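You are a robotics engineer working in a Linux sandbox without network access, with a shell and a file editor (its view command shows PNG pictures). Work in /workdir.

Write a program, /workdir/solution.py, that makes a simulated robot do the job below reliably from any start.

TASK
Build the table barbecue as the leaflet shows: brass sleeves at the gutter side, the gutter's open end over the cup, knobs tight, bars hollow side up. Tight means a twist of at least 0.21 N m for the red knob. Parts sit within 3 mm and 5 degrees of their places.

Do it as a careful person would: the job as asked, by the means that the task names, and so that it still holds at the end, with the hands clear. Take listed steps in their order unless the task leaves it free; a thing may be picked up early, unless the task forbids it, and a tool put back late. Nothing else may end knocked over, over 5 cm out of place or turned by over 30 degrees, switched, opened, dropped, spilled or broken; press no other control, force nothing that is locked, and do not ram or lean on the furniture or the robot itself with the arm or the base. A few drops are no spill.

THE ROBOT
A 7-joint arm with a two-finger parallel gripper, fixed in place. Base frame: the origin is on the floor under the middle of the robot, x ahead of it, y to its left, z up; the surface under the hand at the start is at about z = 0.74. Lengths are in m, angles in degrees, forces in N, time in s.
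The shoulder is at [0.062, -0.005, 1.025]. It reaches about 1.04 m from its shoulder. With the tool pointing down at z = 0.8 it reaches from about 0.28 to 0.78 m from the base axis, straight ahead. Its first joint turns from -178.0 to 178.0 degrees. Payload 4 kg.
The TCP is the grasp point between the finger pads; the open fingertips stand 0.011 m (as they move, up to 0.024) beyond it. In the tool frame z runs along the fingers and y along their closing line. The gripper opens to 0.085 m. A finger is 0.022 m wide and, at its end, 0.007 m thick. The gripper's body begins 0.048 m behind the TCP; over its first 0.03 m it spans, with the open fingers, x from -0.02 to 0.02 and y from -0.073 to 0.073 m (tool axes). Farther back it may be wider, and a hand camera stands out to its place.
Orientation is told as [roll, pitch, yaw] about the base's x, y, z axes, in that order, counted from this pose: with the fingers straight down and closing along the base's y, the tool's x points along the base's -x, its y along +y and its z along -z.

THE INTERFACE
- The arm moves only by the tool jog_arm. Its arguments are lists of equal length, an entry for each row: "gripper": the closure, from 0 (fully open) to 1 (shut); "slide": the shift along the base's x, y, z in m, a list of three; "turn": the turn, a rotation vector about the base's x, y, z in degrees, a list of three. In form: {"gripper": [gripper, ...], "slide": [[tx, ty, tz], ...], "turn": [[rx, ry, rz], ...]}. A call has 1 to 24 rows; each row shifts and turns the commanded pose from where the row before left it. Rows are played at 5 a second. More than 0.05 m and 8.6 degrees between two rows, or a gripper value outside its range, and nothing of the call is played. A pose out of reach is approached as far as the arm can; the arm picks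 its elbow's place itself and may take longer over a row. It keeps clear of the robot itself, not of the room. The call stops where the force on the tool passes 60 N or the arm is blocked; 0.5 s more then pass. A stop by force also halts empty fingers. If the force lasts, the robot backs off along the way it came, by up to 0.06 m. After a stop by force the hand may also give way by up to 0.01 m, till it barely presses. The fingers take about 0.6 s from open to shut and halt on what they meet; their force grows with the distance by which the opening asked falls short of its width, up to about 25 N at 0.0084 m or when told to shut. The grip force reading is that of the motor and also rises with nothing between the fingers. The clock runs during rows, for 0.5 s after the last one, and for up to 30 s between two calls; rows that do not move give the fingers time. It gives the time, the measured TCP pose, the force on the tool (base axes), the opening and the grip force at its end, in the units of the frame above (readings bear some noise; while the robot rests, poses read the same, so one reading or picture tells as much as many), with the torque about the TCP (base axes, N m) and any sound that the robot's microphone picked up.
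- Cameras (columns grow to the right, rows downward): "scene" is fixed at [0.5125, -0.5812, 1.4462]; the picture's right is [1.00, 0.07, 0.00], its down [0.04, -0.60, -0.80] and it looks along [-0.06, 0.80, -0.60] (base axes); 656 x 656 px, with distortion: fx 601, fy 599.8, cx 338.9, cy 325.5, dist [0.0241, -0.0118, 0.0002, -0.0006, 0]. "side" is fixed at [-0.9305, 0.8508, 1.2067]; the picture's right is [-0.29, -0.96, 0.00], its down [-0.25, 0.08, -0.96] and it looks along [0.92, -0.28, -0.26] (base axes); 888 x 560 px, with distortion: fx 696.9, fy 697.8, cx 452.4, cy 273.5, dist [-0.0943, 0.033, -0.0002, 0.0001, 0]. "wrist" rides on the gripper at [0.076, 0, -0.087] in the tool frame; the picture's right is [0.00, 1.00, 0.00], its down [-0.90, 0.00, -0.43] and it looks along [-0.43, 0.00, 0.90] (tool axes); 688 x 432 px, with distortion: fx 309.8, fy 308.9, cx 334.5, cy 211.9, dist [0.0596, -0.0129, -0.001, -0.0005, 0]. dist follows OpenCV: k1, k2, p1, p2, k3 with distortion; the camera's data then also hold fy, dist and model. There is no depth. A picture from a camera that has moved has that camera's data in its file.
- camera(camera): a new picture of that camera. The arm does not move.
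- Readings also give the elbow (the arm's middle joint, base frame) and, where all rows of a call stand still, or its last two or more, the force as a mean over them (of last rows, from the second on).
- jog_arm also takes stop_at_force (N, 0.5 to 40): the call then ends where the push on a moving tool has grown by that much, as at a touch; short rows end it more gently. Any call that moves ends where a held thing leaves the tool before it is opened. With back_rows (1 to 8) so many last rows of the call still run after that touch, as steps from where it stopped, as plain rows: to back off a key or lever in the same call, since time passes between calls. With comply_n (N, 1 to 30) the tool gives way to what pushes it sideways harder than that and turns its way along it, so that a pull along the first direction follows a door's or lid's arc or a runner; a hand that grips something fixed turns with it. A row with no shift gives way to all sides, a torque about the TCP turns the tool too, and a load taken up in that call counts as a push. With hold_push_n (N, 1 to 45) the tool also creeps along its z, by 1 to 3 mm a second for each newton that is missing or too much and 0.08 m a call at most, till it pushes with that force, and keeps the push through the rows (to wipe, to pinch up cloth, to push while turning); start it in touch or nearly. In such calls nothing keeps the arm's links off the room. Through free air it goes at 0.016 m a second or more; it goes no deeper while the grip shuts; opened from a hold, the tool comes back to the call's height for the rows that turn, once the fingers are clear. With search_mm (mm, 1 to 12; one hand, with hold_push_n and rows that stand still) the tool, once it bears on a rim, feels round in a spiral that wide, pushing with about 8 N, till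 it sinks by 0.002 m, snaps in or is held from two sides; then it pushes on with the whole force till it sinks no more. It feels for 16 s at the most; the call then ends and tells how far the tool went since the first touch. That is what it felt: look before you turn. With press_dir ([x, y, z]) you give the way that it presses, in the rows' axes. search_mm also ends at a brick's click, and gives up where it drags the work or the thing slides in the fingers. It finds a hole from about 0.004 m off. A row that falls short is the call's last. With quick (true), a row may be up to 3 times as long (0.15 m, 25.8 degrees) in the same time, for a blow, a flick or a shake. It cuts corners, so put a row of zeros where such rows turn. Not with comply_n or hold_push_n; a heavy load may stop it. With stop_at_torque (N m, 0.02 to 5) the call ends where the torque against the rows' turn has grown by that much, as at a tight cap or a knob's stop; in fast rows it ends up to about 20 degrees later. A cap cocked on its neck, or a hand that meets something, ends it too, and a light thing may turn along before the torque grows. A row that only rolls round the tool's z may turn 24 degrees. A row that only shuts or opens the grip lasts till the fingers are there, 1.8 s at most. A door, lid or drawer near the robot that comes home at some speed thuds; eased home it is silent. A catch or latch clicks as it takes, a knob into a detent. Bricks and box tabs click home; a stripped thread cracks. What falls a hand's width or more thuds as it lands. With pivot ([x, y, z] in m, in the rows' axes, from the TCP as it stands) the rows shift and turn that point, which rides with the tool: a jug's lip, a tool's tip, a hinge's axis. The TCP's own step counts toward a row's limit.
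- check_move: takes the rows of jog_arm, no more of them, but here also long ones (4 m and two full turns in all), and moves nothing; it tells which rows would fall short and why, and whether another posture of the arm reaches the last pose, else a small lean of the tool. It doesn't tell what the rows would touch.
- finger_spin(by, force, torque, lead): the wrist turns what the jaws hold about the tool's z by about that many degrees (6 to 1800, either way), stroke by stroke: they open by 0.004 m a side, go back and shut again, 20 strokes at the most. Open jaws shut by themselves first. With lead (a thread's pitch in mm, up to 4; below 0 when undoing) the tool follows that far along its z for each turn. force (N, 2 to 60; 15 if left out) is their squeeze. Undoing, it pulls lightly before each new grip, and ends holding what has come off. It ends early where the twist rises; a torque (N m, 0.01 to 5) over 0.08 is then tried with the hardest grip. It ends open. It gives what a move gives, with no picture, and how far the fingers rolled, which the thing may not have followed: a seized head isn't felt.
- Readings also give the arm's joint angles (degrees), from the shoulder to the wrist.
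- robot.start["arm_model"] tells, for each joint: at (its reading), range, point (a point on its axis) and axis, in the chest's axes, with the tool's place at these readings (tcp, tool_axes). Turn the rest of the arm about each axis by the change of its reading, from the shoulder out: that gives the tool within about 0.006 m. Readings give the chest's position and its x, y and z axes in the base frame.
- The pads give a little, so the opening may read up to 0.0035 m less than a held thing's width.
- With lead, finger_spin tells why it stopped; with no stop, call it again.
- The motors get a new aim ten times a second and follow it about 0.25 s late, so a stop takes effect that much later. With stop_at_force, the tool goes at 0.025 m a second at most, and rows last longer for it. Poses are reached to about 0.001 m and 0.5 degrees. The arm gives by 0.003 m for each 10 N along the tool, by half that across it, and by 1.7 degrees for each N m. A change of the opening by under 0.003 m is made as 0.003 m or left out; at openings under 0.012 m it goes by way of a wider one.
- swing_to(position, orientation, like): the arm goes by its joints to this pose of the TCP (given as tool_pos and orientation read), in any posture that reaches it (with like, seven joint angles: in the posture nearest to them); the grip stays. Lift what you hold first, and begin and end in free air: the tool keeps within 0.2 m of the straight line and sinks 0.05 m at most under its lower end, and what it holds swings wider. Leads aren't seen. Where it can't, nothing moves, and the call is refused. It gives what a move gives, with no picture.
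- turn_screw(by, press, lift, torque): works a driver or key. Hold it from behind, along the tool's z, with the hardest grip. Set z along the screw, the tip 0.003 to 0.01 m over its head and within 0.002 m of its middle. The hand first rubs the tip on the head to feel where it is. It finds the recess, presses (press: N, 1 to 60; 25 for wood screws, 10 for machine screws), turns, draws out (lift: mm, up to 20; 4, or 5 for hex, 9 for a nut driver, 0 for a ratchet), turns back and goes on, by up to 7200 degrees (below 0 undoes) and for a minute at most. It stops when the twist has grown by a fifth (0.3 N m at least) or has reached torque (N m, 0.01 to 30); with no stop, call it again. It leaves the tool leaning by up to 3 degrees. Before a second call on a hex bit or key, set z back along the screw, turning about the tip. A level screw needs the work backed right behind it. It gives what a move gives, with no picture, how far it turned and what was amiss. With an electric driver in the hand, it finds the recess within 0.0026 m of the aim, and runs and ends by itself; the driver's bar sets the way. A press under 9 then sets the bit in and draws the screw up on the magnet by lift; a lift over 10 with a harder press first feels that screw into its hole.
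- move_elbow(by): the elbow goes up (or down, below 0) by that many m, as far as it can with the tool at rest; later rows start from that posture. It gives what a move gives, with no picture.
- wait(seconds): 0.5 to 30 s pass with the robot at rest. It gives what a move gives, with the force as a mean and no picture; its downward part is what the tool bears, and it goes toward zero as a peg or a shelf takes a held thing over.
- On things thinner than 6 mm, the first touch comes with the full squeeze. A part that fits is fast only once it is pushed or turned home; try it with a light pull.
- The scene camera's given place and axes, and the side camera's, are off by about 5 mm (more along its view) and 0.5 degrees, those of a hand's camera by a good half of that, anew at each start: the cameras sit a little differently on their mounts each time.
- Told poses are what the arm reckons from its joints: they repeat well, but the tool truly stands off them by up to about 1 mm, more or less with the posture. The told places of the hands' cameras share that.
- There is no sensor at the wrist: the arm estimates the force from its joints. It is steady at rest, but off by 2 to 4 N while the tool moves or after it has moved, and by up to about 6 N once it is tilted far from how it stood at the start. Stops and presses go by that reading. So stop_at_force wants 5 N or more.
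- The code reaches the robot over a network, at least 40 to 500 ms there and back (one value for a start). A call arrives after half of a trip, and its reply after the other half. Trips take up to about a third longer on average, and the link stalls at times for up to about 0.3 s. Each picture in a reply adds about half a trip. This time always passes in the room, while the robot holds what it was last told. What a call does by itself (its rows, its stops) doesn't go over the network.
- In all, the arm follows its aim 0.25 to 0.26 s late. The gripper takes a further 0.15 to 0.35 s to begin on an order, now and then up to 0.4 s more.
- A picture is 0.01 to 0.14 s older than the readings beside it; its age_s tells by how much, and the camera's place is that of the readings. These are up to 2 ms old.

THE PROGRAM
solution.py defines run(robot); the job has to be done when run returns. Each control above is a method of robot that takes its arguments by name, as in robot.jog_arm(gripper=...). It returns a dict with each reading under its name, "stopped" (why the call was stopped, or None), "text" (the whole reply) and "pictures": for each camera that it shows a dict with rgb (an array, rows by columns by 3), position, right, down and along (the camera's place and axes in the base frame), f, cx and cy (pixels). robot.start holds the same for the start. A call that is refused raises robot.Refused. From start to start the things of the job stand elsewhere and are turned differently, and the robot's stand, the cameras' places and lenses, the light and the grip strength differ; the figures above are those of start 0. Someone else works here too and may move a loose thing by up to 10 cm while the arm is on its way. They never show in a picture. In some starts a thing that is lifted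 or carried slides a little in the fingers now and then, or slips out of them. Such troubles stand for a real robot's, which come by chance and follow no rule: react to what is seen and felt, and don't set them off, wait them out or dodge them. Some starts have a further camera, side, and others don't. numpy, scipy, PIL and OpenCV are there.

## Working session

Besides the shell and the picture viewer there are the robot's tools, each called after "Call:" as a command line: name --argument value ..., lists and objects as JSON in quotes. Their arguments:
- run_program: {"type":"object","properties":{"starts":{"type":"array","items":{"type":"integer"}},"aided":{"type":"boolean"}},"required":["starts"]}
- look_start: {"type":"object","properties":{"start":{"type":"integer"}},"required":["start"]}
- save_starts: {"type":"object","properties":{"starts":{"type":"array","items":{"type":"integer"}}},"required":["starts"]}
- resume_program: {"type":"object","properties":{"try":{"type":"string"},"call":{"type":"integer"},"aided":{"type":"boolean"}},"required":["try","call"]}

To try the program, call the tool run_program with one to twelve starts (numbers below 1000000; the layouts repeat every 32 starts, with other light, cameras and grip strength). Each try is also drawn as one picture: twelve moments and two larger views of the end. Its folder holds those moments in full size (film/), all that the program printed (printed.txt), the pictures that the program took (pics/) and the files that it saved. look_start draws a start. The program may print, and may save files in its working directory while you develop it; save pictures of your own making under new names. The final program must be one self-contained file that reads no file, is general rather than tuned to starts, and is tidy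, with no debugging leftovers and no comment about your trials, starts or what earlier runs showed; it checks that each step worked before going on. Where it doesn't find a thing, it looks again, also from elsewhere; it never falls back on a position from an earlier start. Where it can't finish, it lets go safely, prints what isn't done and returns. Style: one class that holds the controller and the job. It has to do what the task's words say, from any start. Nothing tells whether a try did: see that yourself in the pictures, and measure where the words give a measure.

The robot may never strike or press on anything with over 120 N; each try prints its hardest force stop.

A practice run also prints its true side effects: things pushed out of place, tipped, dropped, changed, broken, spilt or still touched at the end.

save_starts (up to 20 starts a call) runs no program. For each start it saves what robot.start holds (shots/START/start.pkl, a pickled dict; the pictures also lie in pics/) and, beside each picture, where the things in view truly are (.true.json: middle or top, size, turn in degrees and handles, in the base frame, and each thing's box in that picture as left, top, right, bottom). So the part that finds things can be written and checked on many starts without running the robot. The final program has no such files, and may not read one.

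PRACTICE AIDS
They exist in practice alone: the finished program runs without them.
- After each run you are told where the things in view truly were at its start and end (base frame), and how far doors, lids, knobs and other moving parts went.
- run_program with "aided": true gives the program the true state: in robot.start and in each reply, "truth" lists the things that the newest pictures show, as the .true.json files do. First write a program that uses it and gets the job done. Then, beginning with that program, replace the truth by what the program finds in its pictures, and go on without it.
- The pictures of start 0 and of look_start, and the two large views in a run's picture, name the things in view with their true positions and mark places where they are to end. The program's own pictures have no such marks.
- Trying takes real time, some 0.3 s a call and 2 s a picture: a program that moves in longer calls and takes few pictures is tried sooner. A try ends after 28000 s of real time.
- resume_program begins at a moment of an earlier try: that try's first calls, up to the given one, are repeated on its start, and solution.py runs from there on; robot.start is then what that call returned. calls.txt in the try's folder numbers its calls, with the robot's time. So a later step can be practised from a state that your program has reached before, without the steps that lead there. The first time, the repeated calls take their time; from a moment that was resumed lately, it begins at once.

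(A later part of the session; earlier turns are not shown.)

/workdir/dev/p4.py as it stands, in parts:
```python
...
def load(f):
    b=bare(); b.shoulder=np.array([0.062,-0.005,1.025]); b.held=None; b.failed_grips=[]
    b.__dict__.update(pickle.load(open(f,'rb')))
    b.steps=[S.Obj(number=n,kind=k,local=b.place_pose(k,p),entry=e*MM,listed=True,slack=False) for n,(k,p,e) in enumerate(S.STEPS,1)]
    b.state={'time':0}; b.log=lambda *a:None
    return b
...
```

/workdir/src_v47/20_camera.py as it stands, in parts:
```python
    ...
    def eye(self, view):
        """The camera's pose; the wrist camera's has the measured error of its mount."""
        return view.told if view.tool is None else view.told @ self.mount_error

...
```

Call:
run_program --starts '[200,201,202,203,204,205,206,207,208,209,210,211]'

```text
start 200: the program ran to its end; ended at 2308 s after 1201 calls; force stops 0; side effects: none; picture: runs/047_start200/film.png
truly, at the start (base frame, m): firebrick middle [0.541, 0.272, 0.751], turned 44.0 degrees; firebrick middle [0.613, 0.213, 0.751], turned 46.0 degrees; fat cup middle [0.631, 0.397, 0.757], turned -148.0 degrees; fat gutter middle [0.355, 0.422, 0.75], turned -41.0 degrees; notched rail middle [0.669, 0.175, 0.748], turned 45.0 degrees; short brass sleeve middle [0.208, 0.506, 0.751], turned 179.0 degrees; short brass sleeve middle [0.252, 0.556, 0.751], turned -27.0 degrees; notched rail middle [0.784, 0.189, 0.748], turned -137.0 degrees; long black sleeve middle [0.345, 0.354, 0.756], turned -33.0 degrees; long black sleeve middle [0.455, 0.3, 0.756], turned 20.0 degrees; grill bar middle [0.25, 0.625, 0.751], turned -46.0 degrees; grill bar middle [0.218, 0.666, 0.751], turned -42.0 degrees; grill bar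 middle [0.158, 0.674, 0.751], turned -44.0 degrees; grill bar middle [0.122, 0.709, 0.751], turned -46.0 degrees; grill bar middle [0.101, 0.753, 0.751], turned -43.0 degrees; grill bar middle [0.06, 0.817, 0.751], turned -58.0 degrees
truly, at the end (base frame, m): firebrick middle [0.522, 0.593, 0.775], turned 135.0 degrees; firebrick middle [0.466, 0.537, 0.775], turned 135.0 degrees; fat cup middle [0.503, 0.387, 0.766], turned 166.0 degrees; fat gutter middle [0.412, 0.484, 0.8], turned -45.0 degrees; notched rail middle [0.552, 0.622, 0.83], turned 135.0 degrees; short brass sleeve middle [0.533, 0.412, 0.801], turned 135.0 degrees; short brass sleeve middle [0.343, 0.604, 0.801], turned -42.0 degrees; notched rail middle [0.438, 0.508, 0.82], turned -45.0 degrees; long black sleeve middle [0.456, 0.717, 0.806], turned -3.0 degrees; long black sleeve middle [0.647, 0.525, 0.806], turned 79.0 degrees; grill bar middle [0.565, 0.494, 0.83], turned -45.0 degrees; grill bar middle [0.537, 0.522, 0.83], turned -45.0 degrees; grill bar middle [0.509, 0.551, 0.83], turned -45.0 degrees; grill bar middle [0.481, 0.579, 0.83], turned -45.0 degrees; grill bar middle [0.452, 0.607, 0.83], turned -45.0 degrees; grill bar middle [0.424, 0.635, 0.83], turned -45.0 degrees

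start 201: the program ran to its end; ended at 1997 s after 1188 calls; force stops 0; side effects: none; picture: runs/047_start201/film.png
truly, at the start (base frame, m): firebrick middle [0.407, -0.341, 0.751], turned -4.0 degrees; firebrick middle [0.419, -0.461, 0.751], turned 4.0 degrees; fat cup middle [0.651, -0.426, 0.757], turned 104.0 degrees; fat gutter middle [0.398, -0.126, 0.75], turned -95.0 degrees; notched rail middle [0.457, -0.634, 0.748], turned -158.0 degrees; short brass sleeve middle [0.297, 0.047, 0.751], turned 25.0 degrees; short brass sleeve middle [0.335, -0.023, 0.751], turned -80.0 degrees; notched rail middle [0.501, -0.531, 0.748], turned 4.0 degrees; long black sleeve middle [0.294, -0.093, 0.756], turned -100.0 degrees; long black sleeve middle [0.324, -0.274, 0.756], turned 160.0 degrees; grill bar middle [0.458, 0.12, 0.751], turned -88.0 degrees; grill bar middle [0.438, 0.165, 0.751], turned -91.0 degrees; grill bar middle [0.455, 0.219, 0.751], turned -89.0 degrees; grill bar middle [0.427, 0.263, 0.751], turned -90.0 degrees; grill bar middle [0.465, 0.33, 0.751], turned -89.0 degrees; grill bar middle [0.524, 0.394, 0.751], turned 101.0 degrees
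truly, at the end (base frame, m): firebrick middle [0.641, -0.102, 0.775], turned -90.0 degrees; firebrick middle [0.56, -0.102, 0.775], turned -90.0 degrees; fat cup middle [0.479, -0.233, 0.766], turned 149.0 degrees; fat gutter middle [0.484, -0.101, 0.8], turned -91.0 degrees; notched rail middle [0.52, -0.1, 0.82], turned 90.0 degrees; short brass sleeve middle [0.519, -0.236, 0.801], turned -172.0 degrees; short brass sleeve middle [0.519, 0.035, 0.801], turned 54.0 degrees; notched rail middle [0.68, -0.101, 0.83], turned -90.0 degrees; long black sleeve middle [0.68, -0.235, 0.806], turned 19.0 degrees; long black sleeve middle [0.68, 0.034, 0.806], turned 145.0 degrees; grill bar middle [0.6, -0.201, 0.831], turned -90.0 degrees; grill bar middle [0.6, -0.161, 0.83], turned -90.0 degrees; grill bar middle [0.6, -0.121, 0.83], turned -90.0 degrees; grill bar middle [0.6, -0.081, 0.83], turned -90.0 degrees; grill bar middle [0.6, -0.041, 0.83], turned -90.0 degrees; grill bar middle [0.6, -0.001, 0.83], turned 90.0 degrees

start 202: the program ran to its end; ended at 2189 s after 1161 calls; force stops 0; side effects: none; picture: runs/047_start202/film.png
truly, at the start (base frame, m): firebrick middle [0.576, 0.171, 0.751], turned 38.0 degrees; firebrick middle [0.622, 0.088, 0.751], turned 46.0 degrees; fat cup middle [0.817, 0.269, 0.757], turned -115.0 degrees; fat gutter middle [0.374, 0.349, 0.75], turned -47.0 degrees; notched rail middle [0.718, 0.091, 0.748], turned 45.0 degrees; short brass sleeve middle [0.217, 0.372, 0.751], turned -114.0 degrees; short brass sleeve middle [0.297, 0.293, 0.751], turned -53.0 degrees; notched rail middle [0.845, 0.052, 0.748], turned -159.0 degrees; long black sleeve middle [0.385, 0.238, 0.756], turned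 -17.0 degrees; long black sleeve middle [0.477, 0.205, 0.756], turned -140.0 degrees; grill bar middle [0.302, 0.534, 0.751], turned -44.0 degrees; grill bar middle [0.244, 0.541, 0.751], turned -45.0 degrees; grill bar middle [0.198, 0.569, 0.751], turned -49.0 degrees; grill bar middle [0.167, 0.611, 0.751], turned -46.0 degrees; grill bar middle [0.127, 0.683, 0.751], turned -55.0 degrees; grill bar middle [0.128, 0.781, 0.751], turned -46.0 degrees
truly, at the end (base frame, m): firebrick middle [0.559, 0.487, 0.775], turned -45.0 degrees; firebrick middle [0.501, 0.43, 0.775], turned -45.0 degrees; fat cup middle [0.538, 0.281, 0.766], turned -71.0 degrees; fat gutter middle [0.447, 0.378, 0.8], turned -45.0 degrees; notched rail middle [0.586, 0.516, 0.83], turned -45.0 degrees; short brass sleeve middle [0.378, 0.499, 0.801], turned -54.0 degrees; short brass sleeve middle [0.569, 0.307, 0.801], turned -8.0 degrees; notched rail middle [0.473, 0.403, 0.82], turned 135.0 degrees; long black sleeve middle [0.491, 0.611, 0.806], turned 59.0 degrees; long black sleeve middle [0.682, 0.42, 0.806], turned 175.0 degrees; grill bar middle [0.601, 0.389, 0.83], turned -45.0 degrees; grill bar middle [0.572, 0.417, 0.83], turned -45.0 degrees; grill bar middle [0.544, 0.445, 0.83], turned -45.0 degrees; grill bar middle [0.516, 0.474, 0.83], turned -45.0 degrees; grill bar middle [0.488, 0.502, 0.83], turned -45.0 degrees; grill bar middle [0.46, 0.531, 0.831], turned -45.0 degrees

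start 203: the program ran to its end; ended at 2237 s after 1385 calls; force stops 0; side effects: none; picture: runs/047_start203/film.png
truly, at the start (base frame, m): firebrick middle [0.575, 0.224, 0.751], turned 44.0 degrees; firebrick middle [0.638, 0.169, 0.751], turned 44.0 degrees; fat cup middle [0.717, 0.397, 0.757], turned 64.0 degrees; fat gutter middle [0.376, 0.412, 0.75], turned -52.0 degrees; notched rail middle [0.734, 0.128, 0.748], turned 54.0 degrees; short brass sleeve middle [0.178, 0.459, 0.751], turned 143.0 degrees; short brass sleeve middle [0.318, 0.383, 0.751], turned -39.0 degrees; notched rail middle [0.821, 0.064, 0.748], turned 31.0 degrees; long black sleeve middle [0.469, 0.285, 0.756], turned -29.0 degrees; long black sleeve middle [0.473, 0.218, 0.756], turned -173.0 degrees; grill bar middle [0.278, 0.585, 0.751], turned -46.0 degrees; grill bar middle [0.238, 0.61, 0.751], turned -43.0 degrees; grill bar middle [0.19, 0.639, 0.751], turned -45.0 degrees; grill bar middle [0.174, 0.694, 0.751], turned -43.0 degrees; grill bar middle [0.104, 0.693, 0.751], turned -46.0 degrees; grill bar middle [0.067, 0.793, 0.751], turned 140.0 degrees
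truly, at the end (base frame, m): firebrick middle [0.558, 0.559, 0.775], turned 135.0 degrees; firebrick middle [0.502, 0.502, 0.775], turned 135.0 degrees; fat cup middle [0.538, 0.352, 0.766], turned 82.0 degrees; fat gutter middle [0.447, 0.45, 0.8], turned -45.0 degrees; notched rail middle [0.586, 0.586, 0.83], turned 135.0 degrees; short brass sleeve middle [0.568, 0.378, 0.801], turned 67.0 degrees; short brass sleeve middle [0.378, 0.569, 0.801], turned -69.0 degrees; notched rail middle [0.473, 0.474, 0.82], turned 135.0 degrees; long black sleeve middle [0.491, 0.683, 0.806], turned -70.0 degrees; long black sleeve middle [0.682, 0.491, 0.806], turned -38.0 degrees; grill bar middle [0.6, 0.459, 0.83], turned -45.0 degrees; grill bar middle [0.572, 0.487, 0.83], turned -45.0 degrees; grill bar middle [0.544, 0.516, 0.83], turned -45.0 degrees; grill bar middle [0.516, 0.544, 0.83], turned -45.0 degrees; grill bar middle [0.488, 0.573, 0.831], turned -45.0 degrees; grill bar middle [0.46, 0.602, 0.831], turned 135.0 degrees

start 204: the program ran to its end; ended at 2134 s after 1115 calls; force stops 0; side effects: none; picture: runs/047_start204/film.png
truly, at the start (base frame, m): firebrick middle [0.585, 0.114, 0.751], turned 45.0 degrees; firebrick middle [0.672, 0.08, 0.751], turned 52.0 degrees; fat cup middle [0.852, 0.225, 0.757], turned -178.0 degrees; fat gutter middle [0.405, 0.247, 0.75], turned -41.0 degrees; notched rail middle [0.76, 0.0, 0.748], turned 41.0 degrees; short brass sleeve middle [0.23, 0.329, 0.751], turned -54.0 degrees; short brass sleeve middle [0.285, 0.291, 0.751], turned -86.0 degrees; notched rail middle [0.807, -0.089, 0.748], turned 52.0 degrees; long black sleeve middle [0.363, 0.153, 0.756], turned 172.0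 degrees; long black sleeve middle [0.461, 0.055, 0.756], turned -125.0 degrees; grill bar middle [0.261, 0.423, 0.751], turned -44.0 degrees; grill bar middle [0.227, 0.451, 0.751], turned -45.0 degrees; grill bar middle [0.211, 0.517, 0.751], turned -46.0 degrees; grill bar middle [0.185, 0.568, 0.751], turned -45.0 degrees; grill bar middle [0.122, 0.568, 0.751], turned -44.0 degrees; grill bar middle [0.102, 0.642, 0.751], turned -32.0 degrees
truly, at the end (base frame, m): firebrick middle [0.559, 0.417, 0.775], turned -45.0 degrees; firebrick middle [0.501, 0.36, 0.775], turned -45.0 degrees; fat cup middle [0.538, 0.21, 0.766], turned -133.0 degrees; fat gutter middle [0.45, 0.306, 0.8], turned -45.0 degrees; notched rail middle [0.587, 0.445, 0.83], turned -45.0 degrees; short brass sleeve middle [0.569, 0.236, 0.801], turned 171.0 degrees; short brass sleeve middle [0.379, 0.428, 0.801], turned -144.0 degrees; notched rail middle [0.473, 0.332, 0.82], turned -45.0 degrees; long black sleeve middle [0.491, 0.541, 0.806], turned 112.0 degrees; long black sleeve middle [0.682, 0.35, 0.806], turned -50.0 degrees; grill bar middle [0.573, 0.347, 0.831], turned -45.0 degrees; grill bar middle [0.543, 0.374, 0.83], turned -45.0 degrees; grill bar middle [0.601, 0.318, 0.831], turned -45.0 degrees; grill bar middle [0.517, 0.404, 0.831], turned -45.0 degrees; grill bar middle [0.488, 0.432, 0.831], turned -45.0 degrees; grill bar middle [0.46, 0.46, 0.83], turned -45.0 degrees

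start 205: the program ran to its end; ended at 2150 s after 1249 calls; force stops 0; side effects: none; picture: runs/047_start205/film.png
truly, at the start (base frame, m): firebrick middle [0.612, 0.131, 0.751], turned 44.0 degrees; firebrick middle [0.667, 0.057, 0.751], turned 50.0 degrees; fat cup middle [0.878, 0.391, 0.757], turned 39.0 degrees; fat gutter middle [0.405, 0.329, 0.75], turned -48.0 degrees; notched rail middle [0.776, 0.076, 0.748], turned 44.0 degrees; short brass sleeve middle [0.274, 0.363, 0.751], turned 138.0 degrees; short brass sleeve middle [0.379, 0.259, 0.751], turned 91.0 degrees; notched rail middle [0.842, 0.0, 0.748], turned 35.0 degrees; long black sleeve middle [0.534, 0.141, 0.756], turned -82.0 degrees; long black sleeve middle [0.484, 0.093, 0.756], turned -165.0 degrees; grill bar middle [0.299, 0.462, 0.751], turned -44.0 degrees; grill bar middle [0.305, 0.536, 0.751], turned -49.0 degrees; grill bar middle [0.238, 0.548, 0.751], turned -47.0 degrees; grill bar middle [0.193, 0.568, 0.751], turned -46.0 degrees; grill bar middle [0.159, 0.648, 0.751], turned -39.0 degrees; grill bar middle [0.112, 0.753, 0.751], turned -49.0 degrees
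truly, at the end (base frame, m): firebrick middle [0.594, 0.453, 0.775], turned -44.0 degrees; firebrick middle [0.536, 0.396, 0.775], turned -45.0 degrees; fat cup middle [0.574, 0.247, 0.766], turned 69.0 degrees; fat gutter middle [0.484, 0.342, 0.8], turned -45.0 degrees; notched rail middle [0.621, 0.481, 0.83], turned -45.0 degrees; short brass sleeve middle [0.413, 0.463, 0.801], turned -161.0 degrees; short brass sleeve middle [0.604, 0.272, 0.801], turned 143.0 degrees; notched rail middle [0.509, 0.366, 0.82], turned -45.0 degrees; long black sleeve middle [0.525, 0.575, 0.806], turned -97.0 degrees; long black sleeve middle [0.717, 0.386, 0.806], turned 166.0 degrees; grill bar middle [0.607, 0.381, 0.83], turned -44.0 degrees; grill bar middle [0.636, 0.353, 0.83], turned -44.0 degrees; grill bar middle [0.579, 0.41, 0.83], turned -44.0 degrees; grill bar middle [0.552, 0.438, 0.831], turned -44.0 degrees; grill bar middle [0.523, 0.466, 0.83], turned -44.0 degrees; grill bar middle [0.494, 0.494, 0.83], turned -44.0 degrees

start 206: the program ran to its end; ended at 848 s after 1247 calls; force stops 0; side effects: none; picture: runs/047_start206/film.png
truly, at the start (base frame, m): firebrick middle [0.542, 0.061, 0.751], turned 41.0 degrees; firebrick middle [0.612, 0.004, 0.751], turned 43.0 degrees; fat cup middle [0.789, 0.155, 0.757], turned 76.0 degrees; fat gutter middle [0.326, 0.238, 0.75], turned -41.0 degrees; notched rail middle [0.678, -0.027, 0.748], turned 47.0 degrees; short brass sleeve middle [0.227, 0.267, 0.751], turned -52.0 degrees; short brass sleeve middle [0.255, 0.189, 0.751], turned -34.0 degrees; notched rail middle [0.754, -0.095, 0.748], turned 50.0 degrees; long black sleeve middle [0.428, 0.126, 0.756], turned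 48.0 degrees; long black sleeve middle [0.429, 0.049, 0.756], turned 104.0 degrees; grill bar middle [0.221, 0.386, 0.751], turned -45.0 degrees; grill bar middle [0.202, 0.433, 0.751], turned -47.0 degrees; grill bar middle [0.187, 0.5, 0.751], turned -46.0 degrees; grill bar middle [0.123, 0.5, 0.751], turned -46.0 degrees; grill bar middle [0.087, 0.532, 0.751], turned -44.0 degrees; grill bar middle [0.044, 0.597, 0.751], turned -60.0 degrees
truly, at the end (base frame, m): firebrick middle [0.525, 0.381, 0.775], turned -45.0 degrees; firebrick middle [0.467, 0.325, 0.775], turned -44.0 degrees; fat cup middle [0.504, 0.175, 0.766], turned 121.0 degrees; fat gutter middle [0.414, 0.271, 0.8], turned -45.0 degrees; notched rail middle [0.678, -0.027, 0.748], turned 47.0 degrees; short brass sleeve middle [0.343, 0.392, 0.801], turned -142.0 degrees; short brass sleeve middle [0.535, 0.202, 0.801], turned 56.0 degrees; notched rail middle [0.754, -0.095, 0.748], turned 50.0 degrees; long black sleeve middle [-0.035, 0.498, 0.756], turned -12.0 degrees; long black sleeve middle [0.456, 0.505, 0.806], turned 66.0 degrees; grill bar middle [0.221, 0.386, 0.751], turned -45.0 degrees; grill bar middle [0.202, 0.433, 0.751], turned -47.0 degrees; grill bar middle [0.187, 0.5, 0.751], turned -46.0 degrees; grill bar middle [0.123, 0.5, 0.751], turned -46.0 degrees; grill bar middle [0.087, 0.532, 0.751], turned -44.0 degrees; grill bar middle [0.044, 0.597, 0.751], turned -60.0 degrees
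Not done: step 8, the black sleeve is not in its place.
Not done: step 9, the rail is not in its place.
Not done: step 10, the rail is not in its place.
Not done: step 11, the knob is not in its place.
Not done: step 12, the knob is not in its place.
Not done: step 13, the knob is not in its place.
Not done: step 14, the knob is not in its place.
Not done: step 15, the bar is not in its place.
Not done: step 16, the bar is not in its place.
Not done: step 17, the bar is not in its place.
Not done: step 18, the bar is not in its place.
Not done: step 19, the bar is not in its place.
Not done: step 20, the bar is not in its place.

start 207: the program ran to its end; ended at 2289 s after 1187 calls; force stops 0; side effects: none; picture: runs/047_start207/film.png
truly, at the start (base frame, m): firebrick middle [0.551, 0.204, 0.751], turned 41.0 degrees; firebrick middle [0.627, 0.135, 0.751], turned 55.0 degrees; fat cup middle [0.718, 0.341, 0.757], turned 77.0 degrees; fat gutter middle [0.372, 0.34, 0.75], turned -48.0 degrees; notched rail middle [0.848, 0.099, 0.748], turned -149.0 degrees; short brass sleeve middle [0.246, 0.476, 0.751], turned 154.0 degrees; short brass sleeve middle [0.253, 0.353, 0.751], turned -50.0 degrees; notched rail middle [0.746, 0.11, 0.748], turned 46.0 degrees; long black sleeve middle [0.374, 0.183, 0.756], turned -23.0 degrees; long black sleeve middle [0.421, 0.2, 0.756], turned -16.0 degrees; grill bar middle [0.226, 0.529, 0.751], turned -41.0 degrees; grill bar middle [0.207, 0.585, 0.751], turned -45.0 degrees; grill bar middle [0.14, 0.592, 0.751], turned -44.0 degrees; grill bar middle [0.122, 0.639, 0.751], turned -46.0 degrees; grill bar middle [0.125, 0.713, 0.751], turned -47.0 degrees; grill bar middle [0.081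, 0.769, 0.751], turned 141.0 degrees
truly, at the end (base frame, m): firebrick middle [0.523, 0.524, 0.775], turned 135.0 degrees; firebrick middle [0.466, 0.467, 0.775], turned 135.0 degrees; fat cup middle [0.503, 0.317, 0.766], turned 107.0 degrees; fat gutter middle [0.412, 0.414, 0.8], turned -45.0 degrees; notched rail middle [0.437, 0.439, 0.82], turned -45.0 degrees; short brass sleeve middle [0.342, 0.534, 0.801], turned 172.0 degrees; short brass sleeve middle [0.534, 0.342, 0.801], turned -140.0 degrees; notched rail middle [0.551, 0.552, 0.83], turned 135.0 degrees; long black sleeve middle [0.647, 0.455, 0.806], turned -83.0 degrees; long black sleeve middle [0.456, 0.647, 0.806], turned -52.0 degrees; grill bar middle [0.565, 0.424, 0.83], turned -45.0 degrees; grill bar middle [0.537, 0.453, 0.83], turned -45.0 degrees; grill bar middle [0.508, 0.481, 0.83], turned -45.0 degrees; grill bar middle [0.48, 0.509, 0.83], turned -45.0 degrees; grill bar middle [0.452, 0.537, 0.83], turned -45.0 degrees; grill bar middle [0.424, 0.566, 0.83], turned 135.0 degrees

start 208: the program ran to its end; ended at 2086 s after 1252 calls; force stops 0; side effects: none; picture: runs/047_start208/film.png
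truly, at the start (base frame, m): firebrick middle [0.598, 0.241, 0.751], turned 45.0 degrees; firebrick middle [0.645, 0.17, 0.751], turned 44.0 degrees; fat cup middle [0.762, 0.328, 0.757], turned 72.0 degrees; fat gutter middle [0.406, 0.394, 0.75], turned -43.0 degrees; notched rail middle [0.753, 0.16, 0.748], turned 54.0 degrees; short brass sleeve middle [0.295, 0.502, 0.751], turned -90.0 degrees; short brass sleeve middle [0.245, 0.474, 0.751], turned -66.0 degrees; notched rail middle [0.842, 0.138, 0.748], turned -135.0 degrees; long black sleeve middle [0.395, 0.337, 0.756], turned -49.0 degrees; long black sleeve middle [0.472, 0.241, 0.756], turned -60.0 degrees; grill bar middle [0.276, 0.587, 0.751], turned -43.0 degrees; grill bar middle [0.232, 0.611, 0.751], turned -44.0 degrees; grill bar middle [0.193, 0.639, 0.751], turned -44.0 degrees; grill bar middle [0.148, 0.663, 0.751], turned -46.0 degrees; grill bar middle [0.107, 0.692, 0.751], turned -43.0 degrees; grill bar middle [0.07, 0.757, 0.751], turned -40.0 degrees
truly, at the end (base frame, m): firebrick middle [0.558, 0.558, 0.775], turned 135.0 degrees; firebrick middle [0.501, 0.502, 0.775], turned 135.0 degrees; fat cup middle [0.539, 0.352, 0.766], turned 87.0 degrees; fat gutter middle [0.449, 0.447, 0.8], turned -45.0 degrees; notched rail middle [0.587, 0.587, 0.83], turned 135.0 degrees; short brass sleeve middle [0.378, 0.569, 0.801], turned -99.0 degrees; short brass sleeve middle [0.569, 0.377, 0.801], turned -111.0 degrees; notched rail middle [0.474, 0.474, 0.82], turned -45.0 degrees; long black sleeve middle [0.492, 0.683, 0.806], turned -81.0 degrees; long black sleeve middle [0.682, 0.49, 0.806], turned -90.0 degrees; grill bar middle [0.601, 0.459, 0.83], turned -45.0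 degrees; grill bar middle [0.573, 0.488, 0.83], turned -45.0 degrees; grill bar middle [0.544, 0.516, 0.83], turned -45.0 degrees; grill bar middle [0.516, 0.544, 0.83], turned -45.0 degrees; grill bar middle [0.488, 0.573, 0.83], turned -45.0 degrees; grill bar middle [0.46, 0.601, 0.83], turned -45.0 degrees

start 209: the program ran to its end; ended at 2280 s after 1220 calls; force stops 0; side effects: none; picture: runs/047_start209/film.png
truly, at the start (base frame, m): firebrick middle [0.654, 0.11, 0.751], turned 51.0 degrees; firebrick middle [0.701, 0.028, 0.751], turned 48.0 degrees; fat cup middle [0.818, 0.149, 0.757], turned 147.0 degrees; fat gutter middle [0.436, 0.28, 0.75], turned -40.0 degrees; notched rail middle [0.788, 0.016, 0.748], turned 43.0 degrees; short brass sleeve middle [0.297, 0.324, 0.751], turned -35.0 degrees; short brass sleeve middle [0.376, 0.234, 0.751], turned -12.0 degrees; notched rail middle [0.864, -0.06, 0.748], turned 72.0 degrees; long black sleeve middle [0.586, 0.154, 0.756], turned -66.0 degrees; long black sleeve middle [0.539, 0.108, 0.756], turned -60.0 degrees; grill bar middle [0.323, 0.414, 0.751], turned -43.0 degrees; grill bar middle [0.293, 0.462, 0.751], turned -43.0 degrees; grill bar middle [0.264, 0.497, 0.751], turned -44.0 degrees; grill bar middle [0.228, 0.532, 0.751], turned -46.0 degrees; grill bar middle [0.175, 0.565, 0.751], turned -45.0 degrees; grill bar middle [0.125, 0.655, 0.751], turned -57.0 degrees
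truly, at the end (base frame, m): firebrick middle [0.629, 0.418, 0.775], turned -45.0 degrees; firebrick middle [0.572, 0.36, 0.775], turned -45.0 degrees; fat cup middle [0.609, 0.211, 0.766], turned 178.0 degrees; fat gutter middle [0.518, 0.307, 0.8], turned -45.0 degrees; notched rail middle [0.657, 0.446, 0.83], turned -45.0 degrees; short brass sleeve middle [0.448, 0.427, 0.801], turned -96.0 degrees; short brass sleeve middle [0.64, 0.237, 0.801], turned 40.0 degrees; notched rail middle [0.545, 0.332, 0.82], turned -45.0 degrees; long black sleeve middle [0.561, 0.54, 0.806], turned -51.0 degrees; long black sleeve middle [0.752, 0.351, 0.806], turned 10.0 degrees; grill bar middle [0.672, 0.318, 0.831], turned -45.0 degrees; grill bar middle [0.643, 0.347, 0.83], turned -45.0 degrees; grill bar middle [0.615, 0.375, 0.831], turned -45.0 degrees; grill bar middle [0.586, 0.403, 0.83], turned -45.0 degrees; grill bar middle [0.559, 0.432, 0.831], turned -45.0 degrees; grill bar middle [0.53, 0.459, 0.83], turned -45.0 degrees

start 210: the program ran to its end; ended at 2512 s after 1358 calls; force stops 0; side effects: none; picture: runs/047_start210/film.png
truly, at the start (base frame, m): firebrick middle [0.585, 0.17, 0.751], turned 42.0 degrees; firebrick middle [0.631, 0.084, 0.751], turned 48.0 degrees; fat cup middle [0.817, 0.259, 0.757], turned 33.0 degrees; fat gutter middle [0.4, 0.323, 0.75], turned -50.0 degrees; notched rail middle [0.771, 0.091, 0.748], turned -128.0 degrees; short brass sleeve middle [0.224, 0.393, 0.751], turned -146.0 degrees; short brass sleeve middle [0.372, 0.275, 0.751], turned -131.0 degrees; notched rail middle [0.82, 0.009, 0.748], turned -149.0 degrees; long black sleeve middle [0.389, 0.228, 0.756], turned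 -42.0 degrees; long black sleeve middle [0.478, 0.091, 0.756], turned -110.0 degrees; grill bar middle [0.252, 0.5, 0.751], turned 135.0 degrees; grill bar middle [0.216, 0.527, 0.751], turned -45.0 degrees; grill bar middle [0.197, 0.57, 0.751], turned -43.0 degrees; grill bar middle [0.178, 0.628, 0.751], turned -46.0 degrees; grill bar middle [0.116, 0.645, 0.751], turned -38.0 degrees; grill bar middle [0.061, 0.726, 0.751], turned 114.0 degrees
truly, at the end (base frame, m): firebrick middle [0.559, 0.488, 0.775], turned -45.0 degrees; firebrick middle [0.502, 0.43, 0.775], turned -44.0 degrees; fat cup middle [0.538, 0.281, 0.766], turned 78.0 degrees; fat gutter middle [0.447, 0.378, 0.8], turned -45.0 degrees; notched rail middle [0.586, 0.515, 0.83], turned 135.0 degrees; short brass sleeve middle [0.378, 0.498, 0.801], turned 154.0 degrees; short brass sleeve middle [0.569, 0.307, 0.801], turned -83.0 degrees; notched rail middle [0.474, 0.403, 0.82], turned 135.0 degrees; long black sleeve middle [0.491, 0.612, 0.806], turned 20.0 degrees; long black sleeve middle [0.682, 0.42, 0.806], turned -114.0 degrees; grill bar middle [0.601, 0.389, 0.831], turned 135.0 degrees; grill bar middle [0.544, 0.445, 0.83], turned -45.0 degrees; grill bar middle [0.466, 0.79, 0.751], turned 13.0 degrees; grill bar middle [0.573, 0.417, 0.831], turned -45.0 degrees; grill bar middle [0.517, 0.475, 0.831], turned -45.0 degrees; grill bar middle [0.488, 0.502, 0.831], turned 135.0 degrees
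Not done: step 20, the bar is not in its place.

start 211: the program ran to its end; ended at 2330 s after 1185 calls; force stops 0; side effects: none; picture: runs/047_start211/film.png
truly, at the start (base frame, m): firebrick middle [0.491, 0.223, 0.751], turned 41.0 degrees; firebrick middle [0.562, 0.169, 0.751], turned 47.0 degrees; fat cup middle [0.681, 0.264, 0.757], turned -41.0 degrees; fat gutter middle [0.34, 0.387, 0.75], turned -47.0 degrees; notched rail middle [0.679, 0.172, 0.748], turned 45.0 degrees; short brass sleeve middle [0.147, 0.43, 0.751], turned -46.0 degrees; short brass sleeve middle [0.266, 0.387, 0.751], turned 14.0 degrees; notched rail middle [0.709, 0.055, 0.748], turned -154.0 degrees; long black sleeve middle [0.298, 0.296, 0.756], turned -63.0 degrees; long black sleeve middle [0.374, 0.272, 0.756], turned -52.0 degrees; grill bar middle [0.183, 0.555, 0.751], turned -44.0 degrees; grill bar middle [0.198, 0.63, 0.751], turned -45.0 degrees; grill bar middle [0.123, 0.643, 0.751], turned -46.0 degrees; grill bar middle [0.086, 0.665, 0.751], turned -46.0 degrees; grill bar middle [0.051, 0.7, 0.751], turned -47.0 degrees; grill bar middle [-0.02, 0.783, 0.751], turned -25.0 degrees
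truly, at the end (base frame, m): firebrick middle [0.431, 0.502, 0.775], turned 135.0 degrees; firebrick middle [0.488, 0.559, 0.775], turned 135.0 degrees; fat cup middle [0.467, 0.352, 0.766], turned -12.0 degrees; fat gutter middle [0.377, 0.449, 0.8], turned -45.0 degrees; notched rail middle [0.516, 0.587, 0.83], turned 135.0 degrees; short brass sleeve middle [0.498, 0.377, 0.801], turned -127.0 degrees; short brass sleeve middle [0.307, 0.57, 0.801], turned -31.0 degrees; notched rail middle [0.402, 0.473, 0.82], turned -45.0 degrees; long black sleeve middle [0.421, 0.682, 0.806], turned -107.0 degrees; long black sleeve middle [0.612, 0.49, 0.806], turned 8.0 degrees; grill bar middle [0.53, 0.459, 0.83], turned -45.0 degrees; grill bar middle [0.502, 0.488, 0.831], turned -45.0 degrees; grill bar middle [0.445, 0.544, 0.831], turned -45.0 degrees; grill bar middle [0.416, 0.572, 0.83], turned -45.0 degrees; grill bar middle [0.474, 0.516, 0.831], turned -45.0 degrees; grill bar middle [0.389, 0.601, 0.831], turned -45.0 degrees
```

View /workdir/runs/047_start206/film.png

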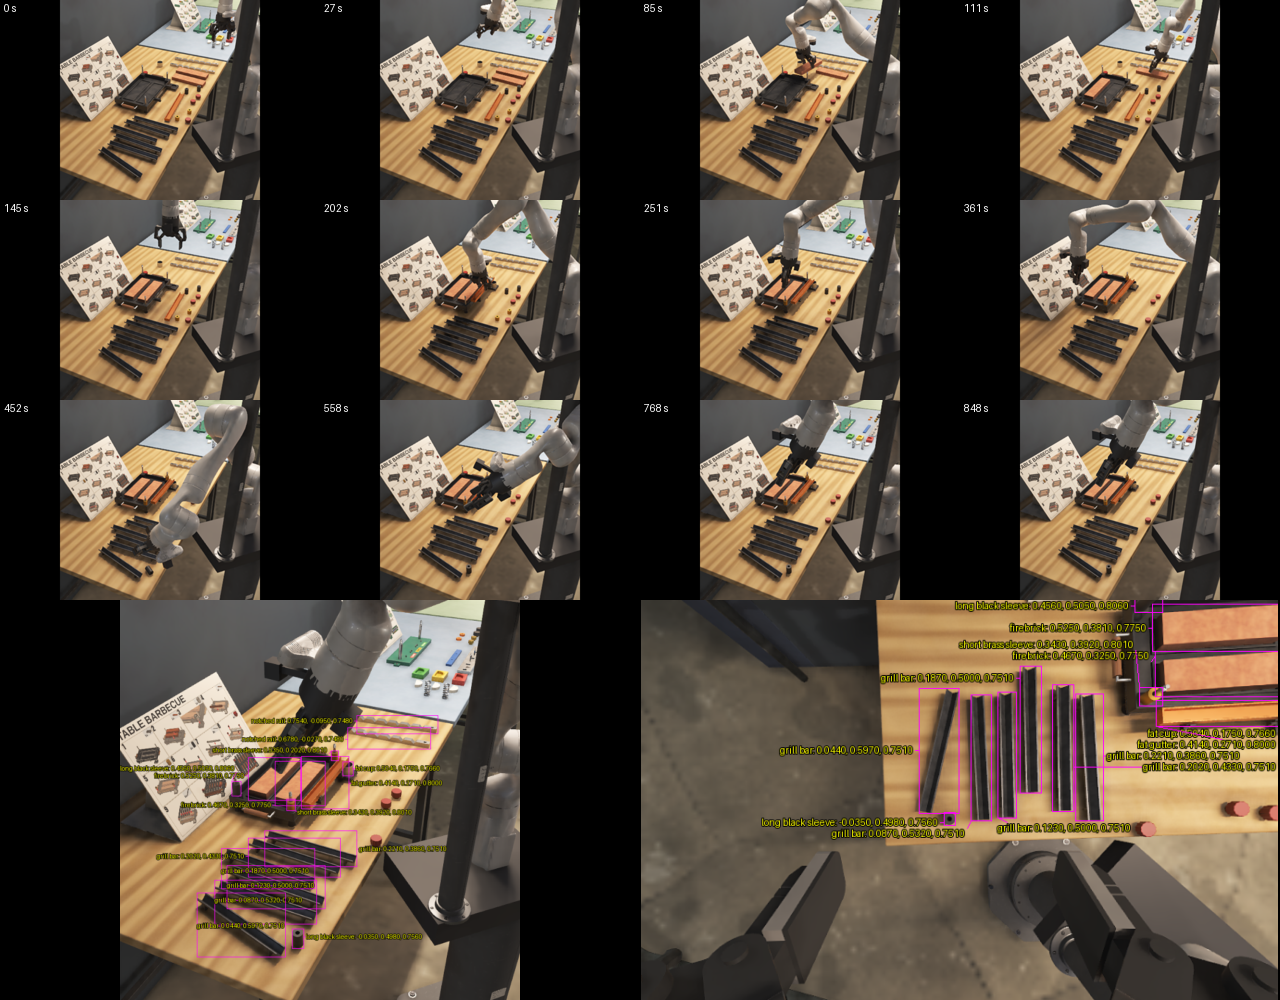

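View /workdir/runs/047_start210/film.png

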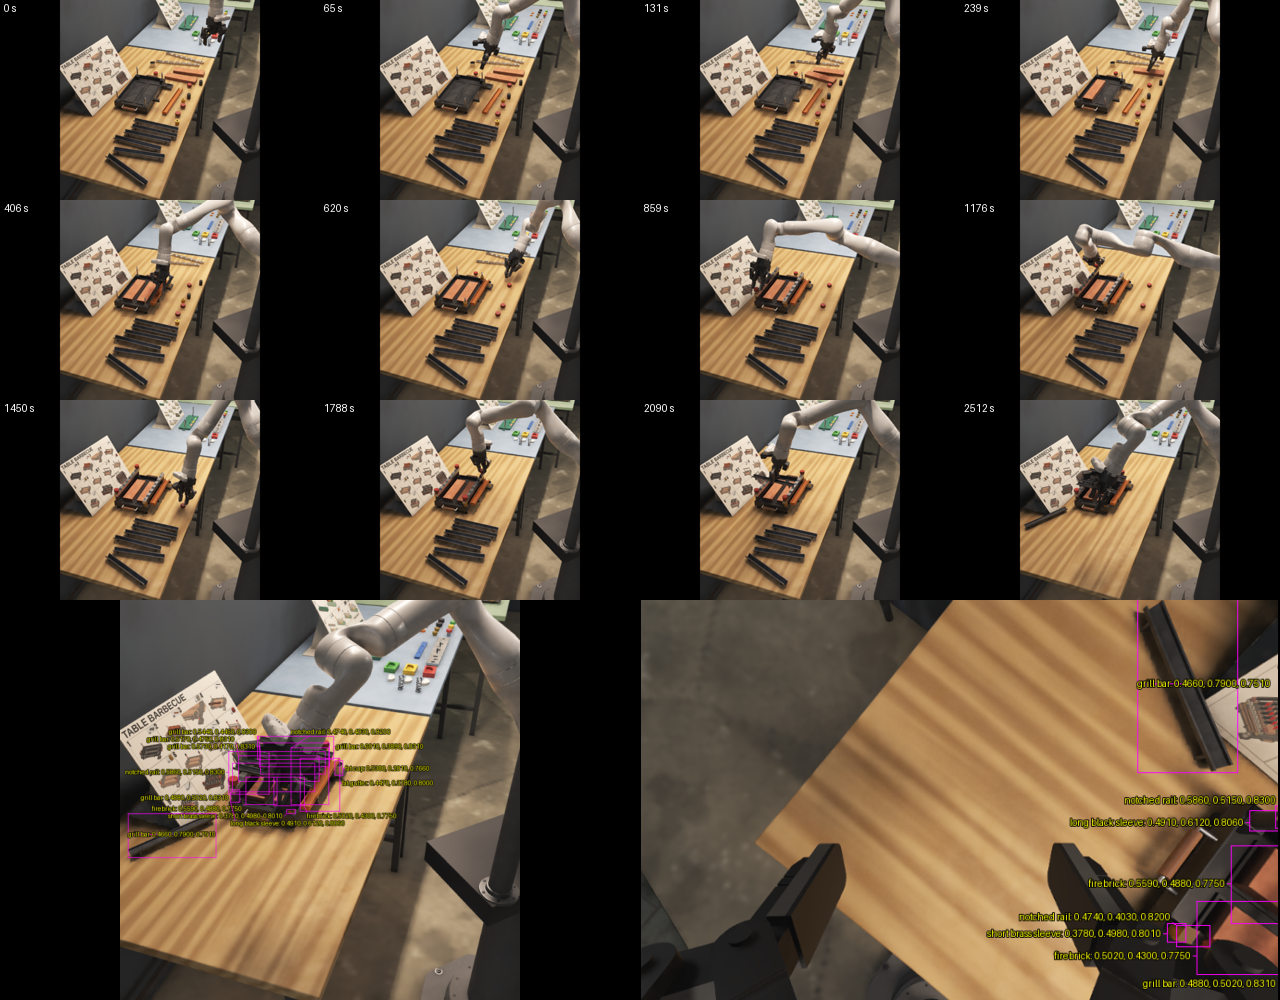

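```bash
cd /workdir; ls runs/047_start206; head -5 runs/047_start206/calls.txt; awk '{print $4}' runs/047_start206/calls.txt | sort | uniq -c; cat runs/047_start206/printed.txt | head -3
```

```text
calls.txt
film
film.png
pics
printed.txt
solution.py
1 1.1 s jog_arm
2 6.6 s jog_arm
3 6.7 s camera
4 9.5 s jog_arm
5 9.6 s camera
     98 camera
    500 jog_arm
      1 swing_to
Not done: step 8, the black sleeve is not in its place.
Not done: step 9, the rail is not in its place.
Not done: step 10, the rail is not in its place.
```

```bash
cd /workdir; cat > dev/tr.py <<'E'
import sys,os,json,numpy as np
d='/workdir/runs/'+sys.argv[1]; t0,t1=float(sys.argv[2]),float(sys.argv[3])
calls=[l.split() for l in open(d+'/calls.txt')]
pics=sorted([f for f in os.listdir(d+'/pics') if f.endswith('json') and not f.startswith('000')],key=lambda f:int(f.split('_')[0]))
k=0; run=[]
c_,s_=0.90255,0.43058
M=np.eye(4); M[:3,:3]=np.array([[0,1,0],[-c_,0,-s_],[-s_,0,c_]]).T; M[:3,3]=[0.0756,0.0005,-0.0865]
for c in calls:
    t=float(c[1])
    if c[3]=='camera':
        f=pics[k]; k+=1
        if t0<=t<=t1:
            p=json.load(open(d+'/pics/'+f)); T=np.eye(4); T[:3,:3]=np.array([p['right'],p['down'],p['along']]).T; T[:3,3]=p['position']; T=T@np.linalg.inv(M)
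            print(c[0],t,f[:-5],'tcp',T[:3,3].round(3),'z',T[:3,2].round(2),'x',T[:3,0].round(2),'after',len(run),set(run)-{'jog_arm'} or '')
        run=[]
    else: run.append(c[3])
E
python dev/tr.py 047_start206 330 850; cat runs/047_start206/pics/$(ls runs/047_start206/pics | grep json | tail -1)
```

```text
220 340.1 252_wrist tcp [0.427 0.046 0.885] z [ 0.05  0.17 -0.98] x [0.26 0.95 0.17] after 1 
223 343.2 255_wrist tcp [0.428 0.046 0.806] z [ 0.05  0.17 -0.98] x [0.26 0.95 0.17] after 2 
228 348.7 260_wrist tcp [0.428 0.046 0.775] z [ 0.05  0.17 -0.98] x [0.26 0.95 0.17] after 4 
232 361.2 265_wrist tcp [0.454 0.504 0.904] z [ 0.12  0.12 -0.99] x [0.7  0.69 0.17] after 3 
234 362.7 267_wrist tcp [0.455 0.503 0.89 ] z [ 0.12  0.12 -0.99] x [0.7  0.69 0.17] after 1 
244 376.8 277_wrist tcp [0.455 0.502 0.923] z [ 0.12  0.13 -0.98] x [0.7  0.69 0.18] after 9 
246 382.0 280_wrist tcp [0.241 0.373 0.875] z [-0. -0. -1.] x [ 0.4   0.92 -0.  ] after 1 
256 398.9 290_wrist tcp [0.213 0.363 0.96 ] z [ 0. -0. -1.] x [-0.55  0.84 -0.  ] after 9 
258 402.1 292_wrist tcp [0.24  0.365 0.96 ] z [-0. -0. -1.] x [ 0.44  0.9  -0.  ] after 1 
260 405.4 295_wrist tcp [0.255 0.342 0.96 ] z [-0. -0. -1.] x [ 1.    0.06 -0.  ] after 1 
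262 415.4 297_wrist tcp [0.223 0.325 0.876] z [-0. -0. -1.] x [ 0.92 -0.39 -0.  ] after 1 
265 419.1 300_wrist tcp [0.222 0.325 0.791] z [-0.  0. -1.] x [ 0.92 -0.4  -0.  ] after 2 
272 426.7 308_wrist tcp [0.223 0.324 0.767] z [ 0. -0. -1.] x [ 0.92 -0.4   0.  ] after 6 
275 433.4 311_wrist tcp [-0.035  0.498  0.788] z [ 0.   -0.01 -1.  ] x [-0.18  0.98 -0.01] after 2 
280 437.0 316_wrist tcp [-0.035  0.497  0.776] z [ 0.01  0.   -1.  ] x [-0.18  0.98  0.  ] after 4 
291 452.1 328_wrist tcp [-0.044  0.494  0.876] z [ 0.57  0.11 -0.82] x [-0.8  -0.15 -0.58] after 10 
294 455.2 331_wrist tcp [-0.046  0.495  0.792] z [ 0.57  0.1  -0.82] x [-0.8  -0.14 -0.58] after 2 
301 462.1 338_wrist tcp [-0.046  0.495  0.769] z [ 0.56  0.1  -0.82] x [-0.81 -0.15 -0.57] after 6 
305 471.9 342_wrist tcp [-0.046  0.481  0.79 ] z [ 0.46  0.67 -0.58] x [0.32 0.48 0.82] after 3 
310 475.5 347_wrist tcp [-0.045  0.482  0.776] z [ 0.46  0.68 -0.58] x [0.33 0.48 0.82] after 4 
336 507.3 415_wrist tcp [-0.044  0.482  1.092] z [ 0.4   0.67 -0.63] x [0.32 0.54 0.78] after 25 
343 514.4 438_wrist tcp [-0.044  0.482  1.092] z [ 0.4   0.67 -0.63] x [0.32 0.54 0.78] after 6 
350 521.5 461_wrist tcp [-0.044  0.482  1.092] z [ 0.4   0.67 -0.63] x [0.32 0.54 0.78] after 6 
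367 546.4 519_wrist tcp [-0.044  0.482  1.092] z [ 0.4   0.67 -0.63] x [0.32 0.54 0.78] after 16 
374 553.4 542_wrist tcp [-0.044  0.482  1.092] z [ 0.4   0.67 -0.63] x [0.32 0.54 0.78] after 6 
381 560.5 566_wrist tcp [-0.044  0.482  1.092] z [ 0.4   0.67 -0.63] x [0.32 0.54 0.78] after 6 
398 584.9 623_wrist tcp [-0.044  0.482  1.092] z [ 0.4   0.67 -0.63] x [0.32 0.54 0.78] after 16 
405 592.0 647_wrist tcp [-0.044  0.482  1.092] z [ 0.4   0.67 -0.63] x [0.32 0.54 0.78] after 6 
412 599.1 670_wrist tcp [-0.044  0.482  1.092] z [ 0.4   0.67 -0.63] x [0.32 0.54 0.78] after 6 
429 623.5 728_wrist tcp [-0.044  0.482  1.092] z [ 0.4   0.67 -0.63] x [0.32 0.54 0.78] after 16 
436 630.6 751_wrist tcp [-0.044  0.482  1.092] z [ 0.4   0.67 -0.63] x [0.32 0.54 0.78] after 6 
443 637.7 774_wrist tcp [-0.044  0.482  1.092] z [ 0.4   0.67 -0.63] x [0.32 0.54 0.78] after 6 
460 665.2 832_wrist tcp [-0.044  0.482  1.092] z [ 0.4   0.67 -0.63] x [0.32 0.54 0.78] after 16 
467 672.4 855_wrist tcp [-0.044  0.482  1.092] z [ 0.4   0.67 -0.63] x [0.32 0.54 0.78] after 6 
474 679.6 878_wrist tcp [-0.044  0.482  1.092] z [ 0.4   0.67 -0.63] x [0.32 0.54 0.78] after 6 
491 706.3 936_wrist tcp [-0.04   0.491  1.178] z [ 0.34  0.32 -0.89] x [0.65 0.6  0.46] after 16 
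498 713.4 959_wrist tcp [-0.04   0.491  1.178] z [ 0.34  0.32 -0.89] x [0.65 0.6  0.46] after 6 
505 720.5 982_wrist tcp [-0.04   0.491  1.178] z [ 0.34  0.32 -0.89] x [0.65 0.6  0.46] after 6 
522 746.1 1040_wrist tcp [-0.04   0.491  1.178] z [ 0.34  0.32 -0.89] x [0.65 0.6  0.46] after 16 
529 753.1 1063_wrist tcp [-0.04   0.491  1.178] z [ 0.34  0.32 -0.89] x [0.65 0.6  0.46] after 6 
536 760.2 1086_wrist tcp [-0.04   0.491  1.178] z [ 0.34  0.32 -0.89] x [0.65 0.6  0.46] after 6 
553 785.4 1144_wrist tcp [-0.04   0.491  1.178] z [ 0.34  0.32 -0.89] x [0.65 0.6  0.46] after 16 
560 792.4 1167_wrist tcp [-0.04   0.491  1.178] z [ 0.34  0.32 -0.89] x [0.65 0.6  0.46] after 6 
567 799.5 1190_wrist tcp [-0.04   0.491  1.178] z [ 0.34  0.32 -0.89] x [0.65 0.6  0.46] after 6 
584 825.7 1248_wrist tcp [-0.04   0.491  1.178] z [ 0.34  0.32 -0.89] x [0.65 0.6  0.46] after 16 
591 832.7 1271_wrist tcp [-0.04   0.491  1.178] z [ 0.34  0.32 -0.89] x [0.65 0.6  0.46] after 6 
598 839.9 1294_wrist tcp [-0.04   0.491  1.178] z [ 0.34  0.32 -0.89] x [0.65 0.6  0.46] after 6 
{"position": [-0.0194, 0.5084, 1.2894], "right": [0.6782, -0.7348, -0.0053], "down": [-0.7344, -0.6776, -0.0379], "along": [0.0243, 0.0296, -0.9993], "f": 309.8, "cx": 334.5, "cy": 211.9, "fy": 308.9, "dist": [0.0596, -0.0129, -0.001, -0.0005, 0], "model": "radial", "age_s": 0.039}
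```

```bash
cd /workdir; python dev/tr.py 047_start210 2290 2520; ls runs/047_start206/film
```

```text
1234 2293.7 1295_wrist tcp [0.212 0.523 0.885] z [ 0.25  0.24 -0.94] x [0.66 0.66 0.35] after 1 
1237 2297.2 1298_wrist tcp [0.211 0.523 0.795] z [ 0.25  0.24 -0.94] x [0.66 0.66 0.35] after 2 
1247 2314.8 1308_wrist tcp [0.54  0.441 0.882] z [ 0.29  0.28 -0.92] x [0.65 0.64 0.4 ] after 9 
1249 2316.8 1310_wrist tcp [0.538 0.44  0.871] z [ 0.29  0.28 -0.92] x [0.65 0.64 0.4 ] after 1 
1259 2329.4 1320_wrist tcp [0.538 0.44  0.952] z [ 0.29  0.28 -0.92] x [0.65 0.65 0.4 ] after 9 
1262 2336.7 1323_wrist tcp [0.113 0.642 0.885] z [ 0.21  0.27 -0.94] x [0.59 0.73 0.35] after 2 
1265 2340.1 1326_wrist tcp [0.113 0.641 0.794] z [ 0.21  0.27 -0.94] x [0.59 0.73 0.35] after 2 
1275 2358.3 1337_wrist tcp [0.511 0.468 0.883] z [ 0.29  0.28 -0.92] x [0.65 0.64 0.4 ] after 9 
1280 2363.3 1342_wrist tcp [0.509 0.467 0.872] z [ 0.29  0.28 -0.91] x [0.65 0.64 0.4 ] after 4 
1290 2376.2 1352_wrist tcp [0.51  0.468 0.952] z [ 0.29  0.28 -0.92] x [0.65 0.64 0.4 ] after 9 
1293 2383.7 1355_wrist tcp [0.057 0.724 0.885] z [ 0.32  0.14 -0.94] x [0.86 0.37 0.35] after 2 
1296 2387.1 1358_wrist tcp [0.057 0.724 0.795] z [ 0.32  0.14 -0.94] x [0.86 0.37 0.34] after 2 
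1306 2405.3 1368_wrist tcp [0.484 0.496 0.882] z [ 0.28  0.28 -0.92] x [0.66 0.64 0.4 ] after 9 
1311 2409.9 1373_wrist tcp [0.482 0.497 0.871] z [ 0.28  0.28 -0.92] x [0.65 0.65 0.4 ] after 4 
1321 2422.1 1383_wrist tcp [0.482 0.496 0.952] z [ 0.29  0.28 -0.91] x [0.65 0.64 0.41] after 9 
1323 2427.2 1385_wrist tcp [0.71  0.249 1.   ] z [ 0.5   0.19 -0.84] x [0.79 0.3  0.54] after 1 
1325 2430.6 1387_wrist tcp [0.704 0.061 1.001] z [ 0.51  0.05 -0.86] x [0.86 0.08 0.51] after 1 
1327 2433.7 1389_wrist tcp [0.586 0.145 1.   ] z [ 0.28  0.08 -0.96] x [0.92 0.25 0.29] after 1 
1329 2437.9 1391_wrist tcp [0.387 0.318 1.   ] z [ 0.06  0.06 -1.  ] x [0.72 0.69 0.08] after 1 
1331 2442.1 1393_wrist tcp [0.216 0.521 0.999] z [ 0.08  0.27 -0.96] x [0.28 0.92 0.28] after 1 
1333 2445.0 1395_wrist tcp [0.138 0.636 1.   ] z [ 0.06  0.49 -0.87] x [0.11 0.86 0.49] after 1 
1335 2455.5 1397_wrist tcp [0.138 0.636 1.   ] z [ 0.06  0.49 -0.87] x [0.11 0.86 0.49] after 1 
1337 2458.4 1399_wrist tcp [0.216 0.521 1.   ] z [ 0.08  0.27 -0.96] x [0.27 0.92 0.28] after 1 
1339 2462.6 1401_wrist tcp [0.387 0.319 1.   ] z [ 0.06  0.06 -1.  ] x [0.71 0.7  0.08] after 1 
1341 2466.8 1403_wrist tcp [0.586 0.146 1.   ] z [ 0.28  0.08 -0.96] x [0.92 0.26 0.29] after 1 
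1343 2469.9 1405_wrist tcp [0.705 0.06  0.999] z [ 0.5   0.05 -0.86] x [0.86 0.08 0.51] after 1 
1345 2473.3 1408_wrist tcp [0.71 0.25 1.  ] z [ 0.5   0.19 -0.85] x [0.79 0.3  0.53] after 1 
1347 2484.1 1410_wrist tcp [0.71 0.25 1.  ] z [ 0.5   0.19 -0.85] x [0.79 0.3  0.53] after 1 
1349 2487.5 1412_wrist tcp [0.704 0.06  1.   ] z [ 0.51  0.05 -0.86] x [0.86 0.08 0.51] after 1 
1351 2490.6 1414_wrist tcp [0.586 0.146 1.   ] z [ 0.27  0.08 -0.96] x [0.92 0.25 0.28] after 1 
1353 2494.8 1416_wrist tcp [0.388 0.319 1.   ] z [ 0.06  0.06 -1.  ] x [0.72 0.69 0.08] after 1 
1355 2498.9 1418_wrist tcp [0.216 0.521 0.999] z [ 0.08  0.27 -0.96] x [0.28 0.92 0.28] after 1 
1357 2501.9 1420_wrist tcp [0.138 0.636 1.   ] z [ 0.06  0.49 -0.87] x [0.11 0.86 0.49] after 1 
00_0s.png
01_27s.png
02_85s.png
03_111s.png
04_145s.png
05_202s.png
06_251s.png
07_361s.png
08_452s.png
09_558s.png
10_768s.png
11_848s.png
```

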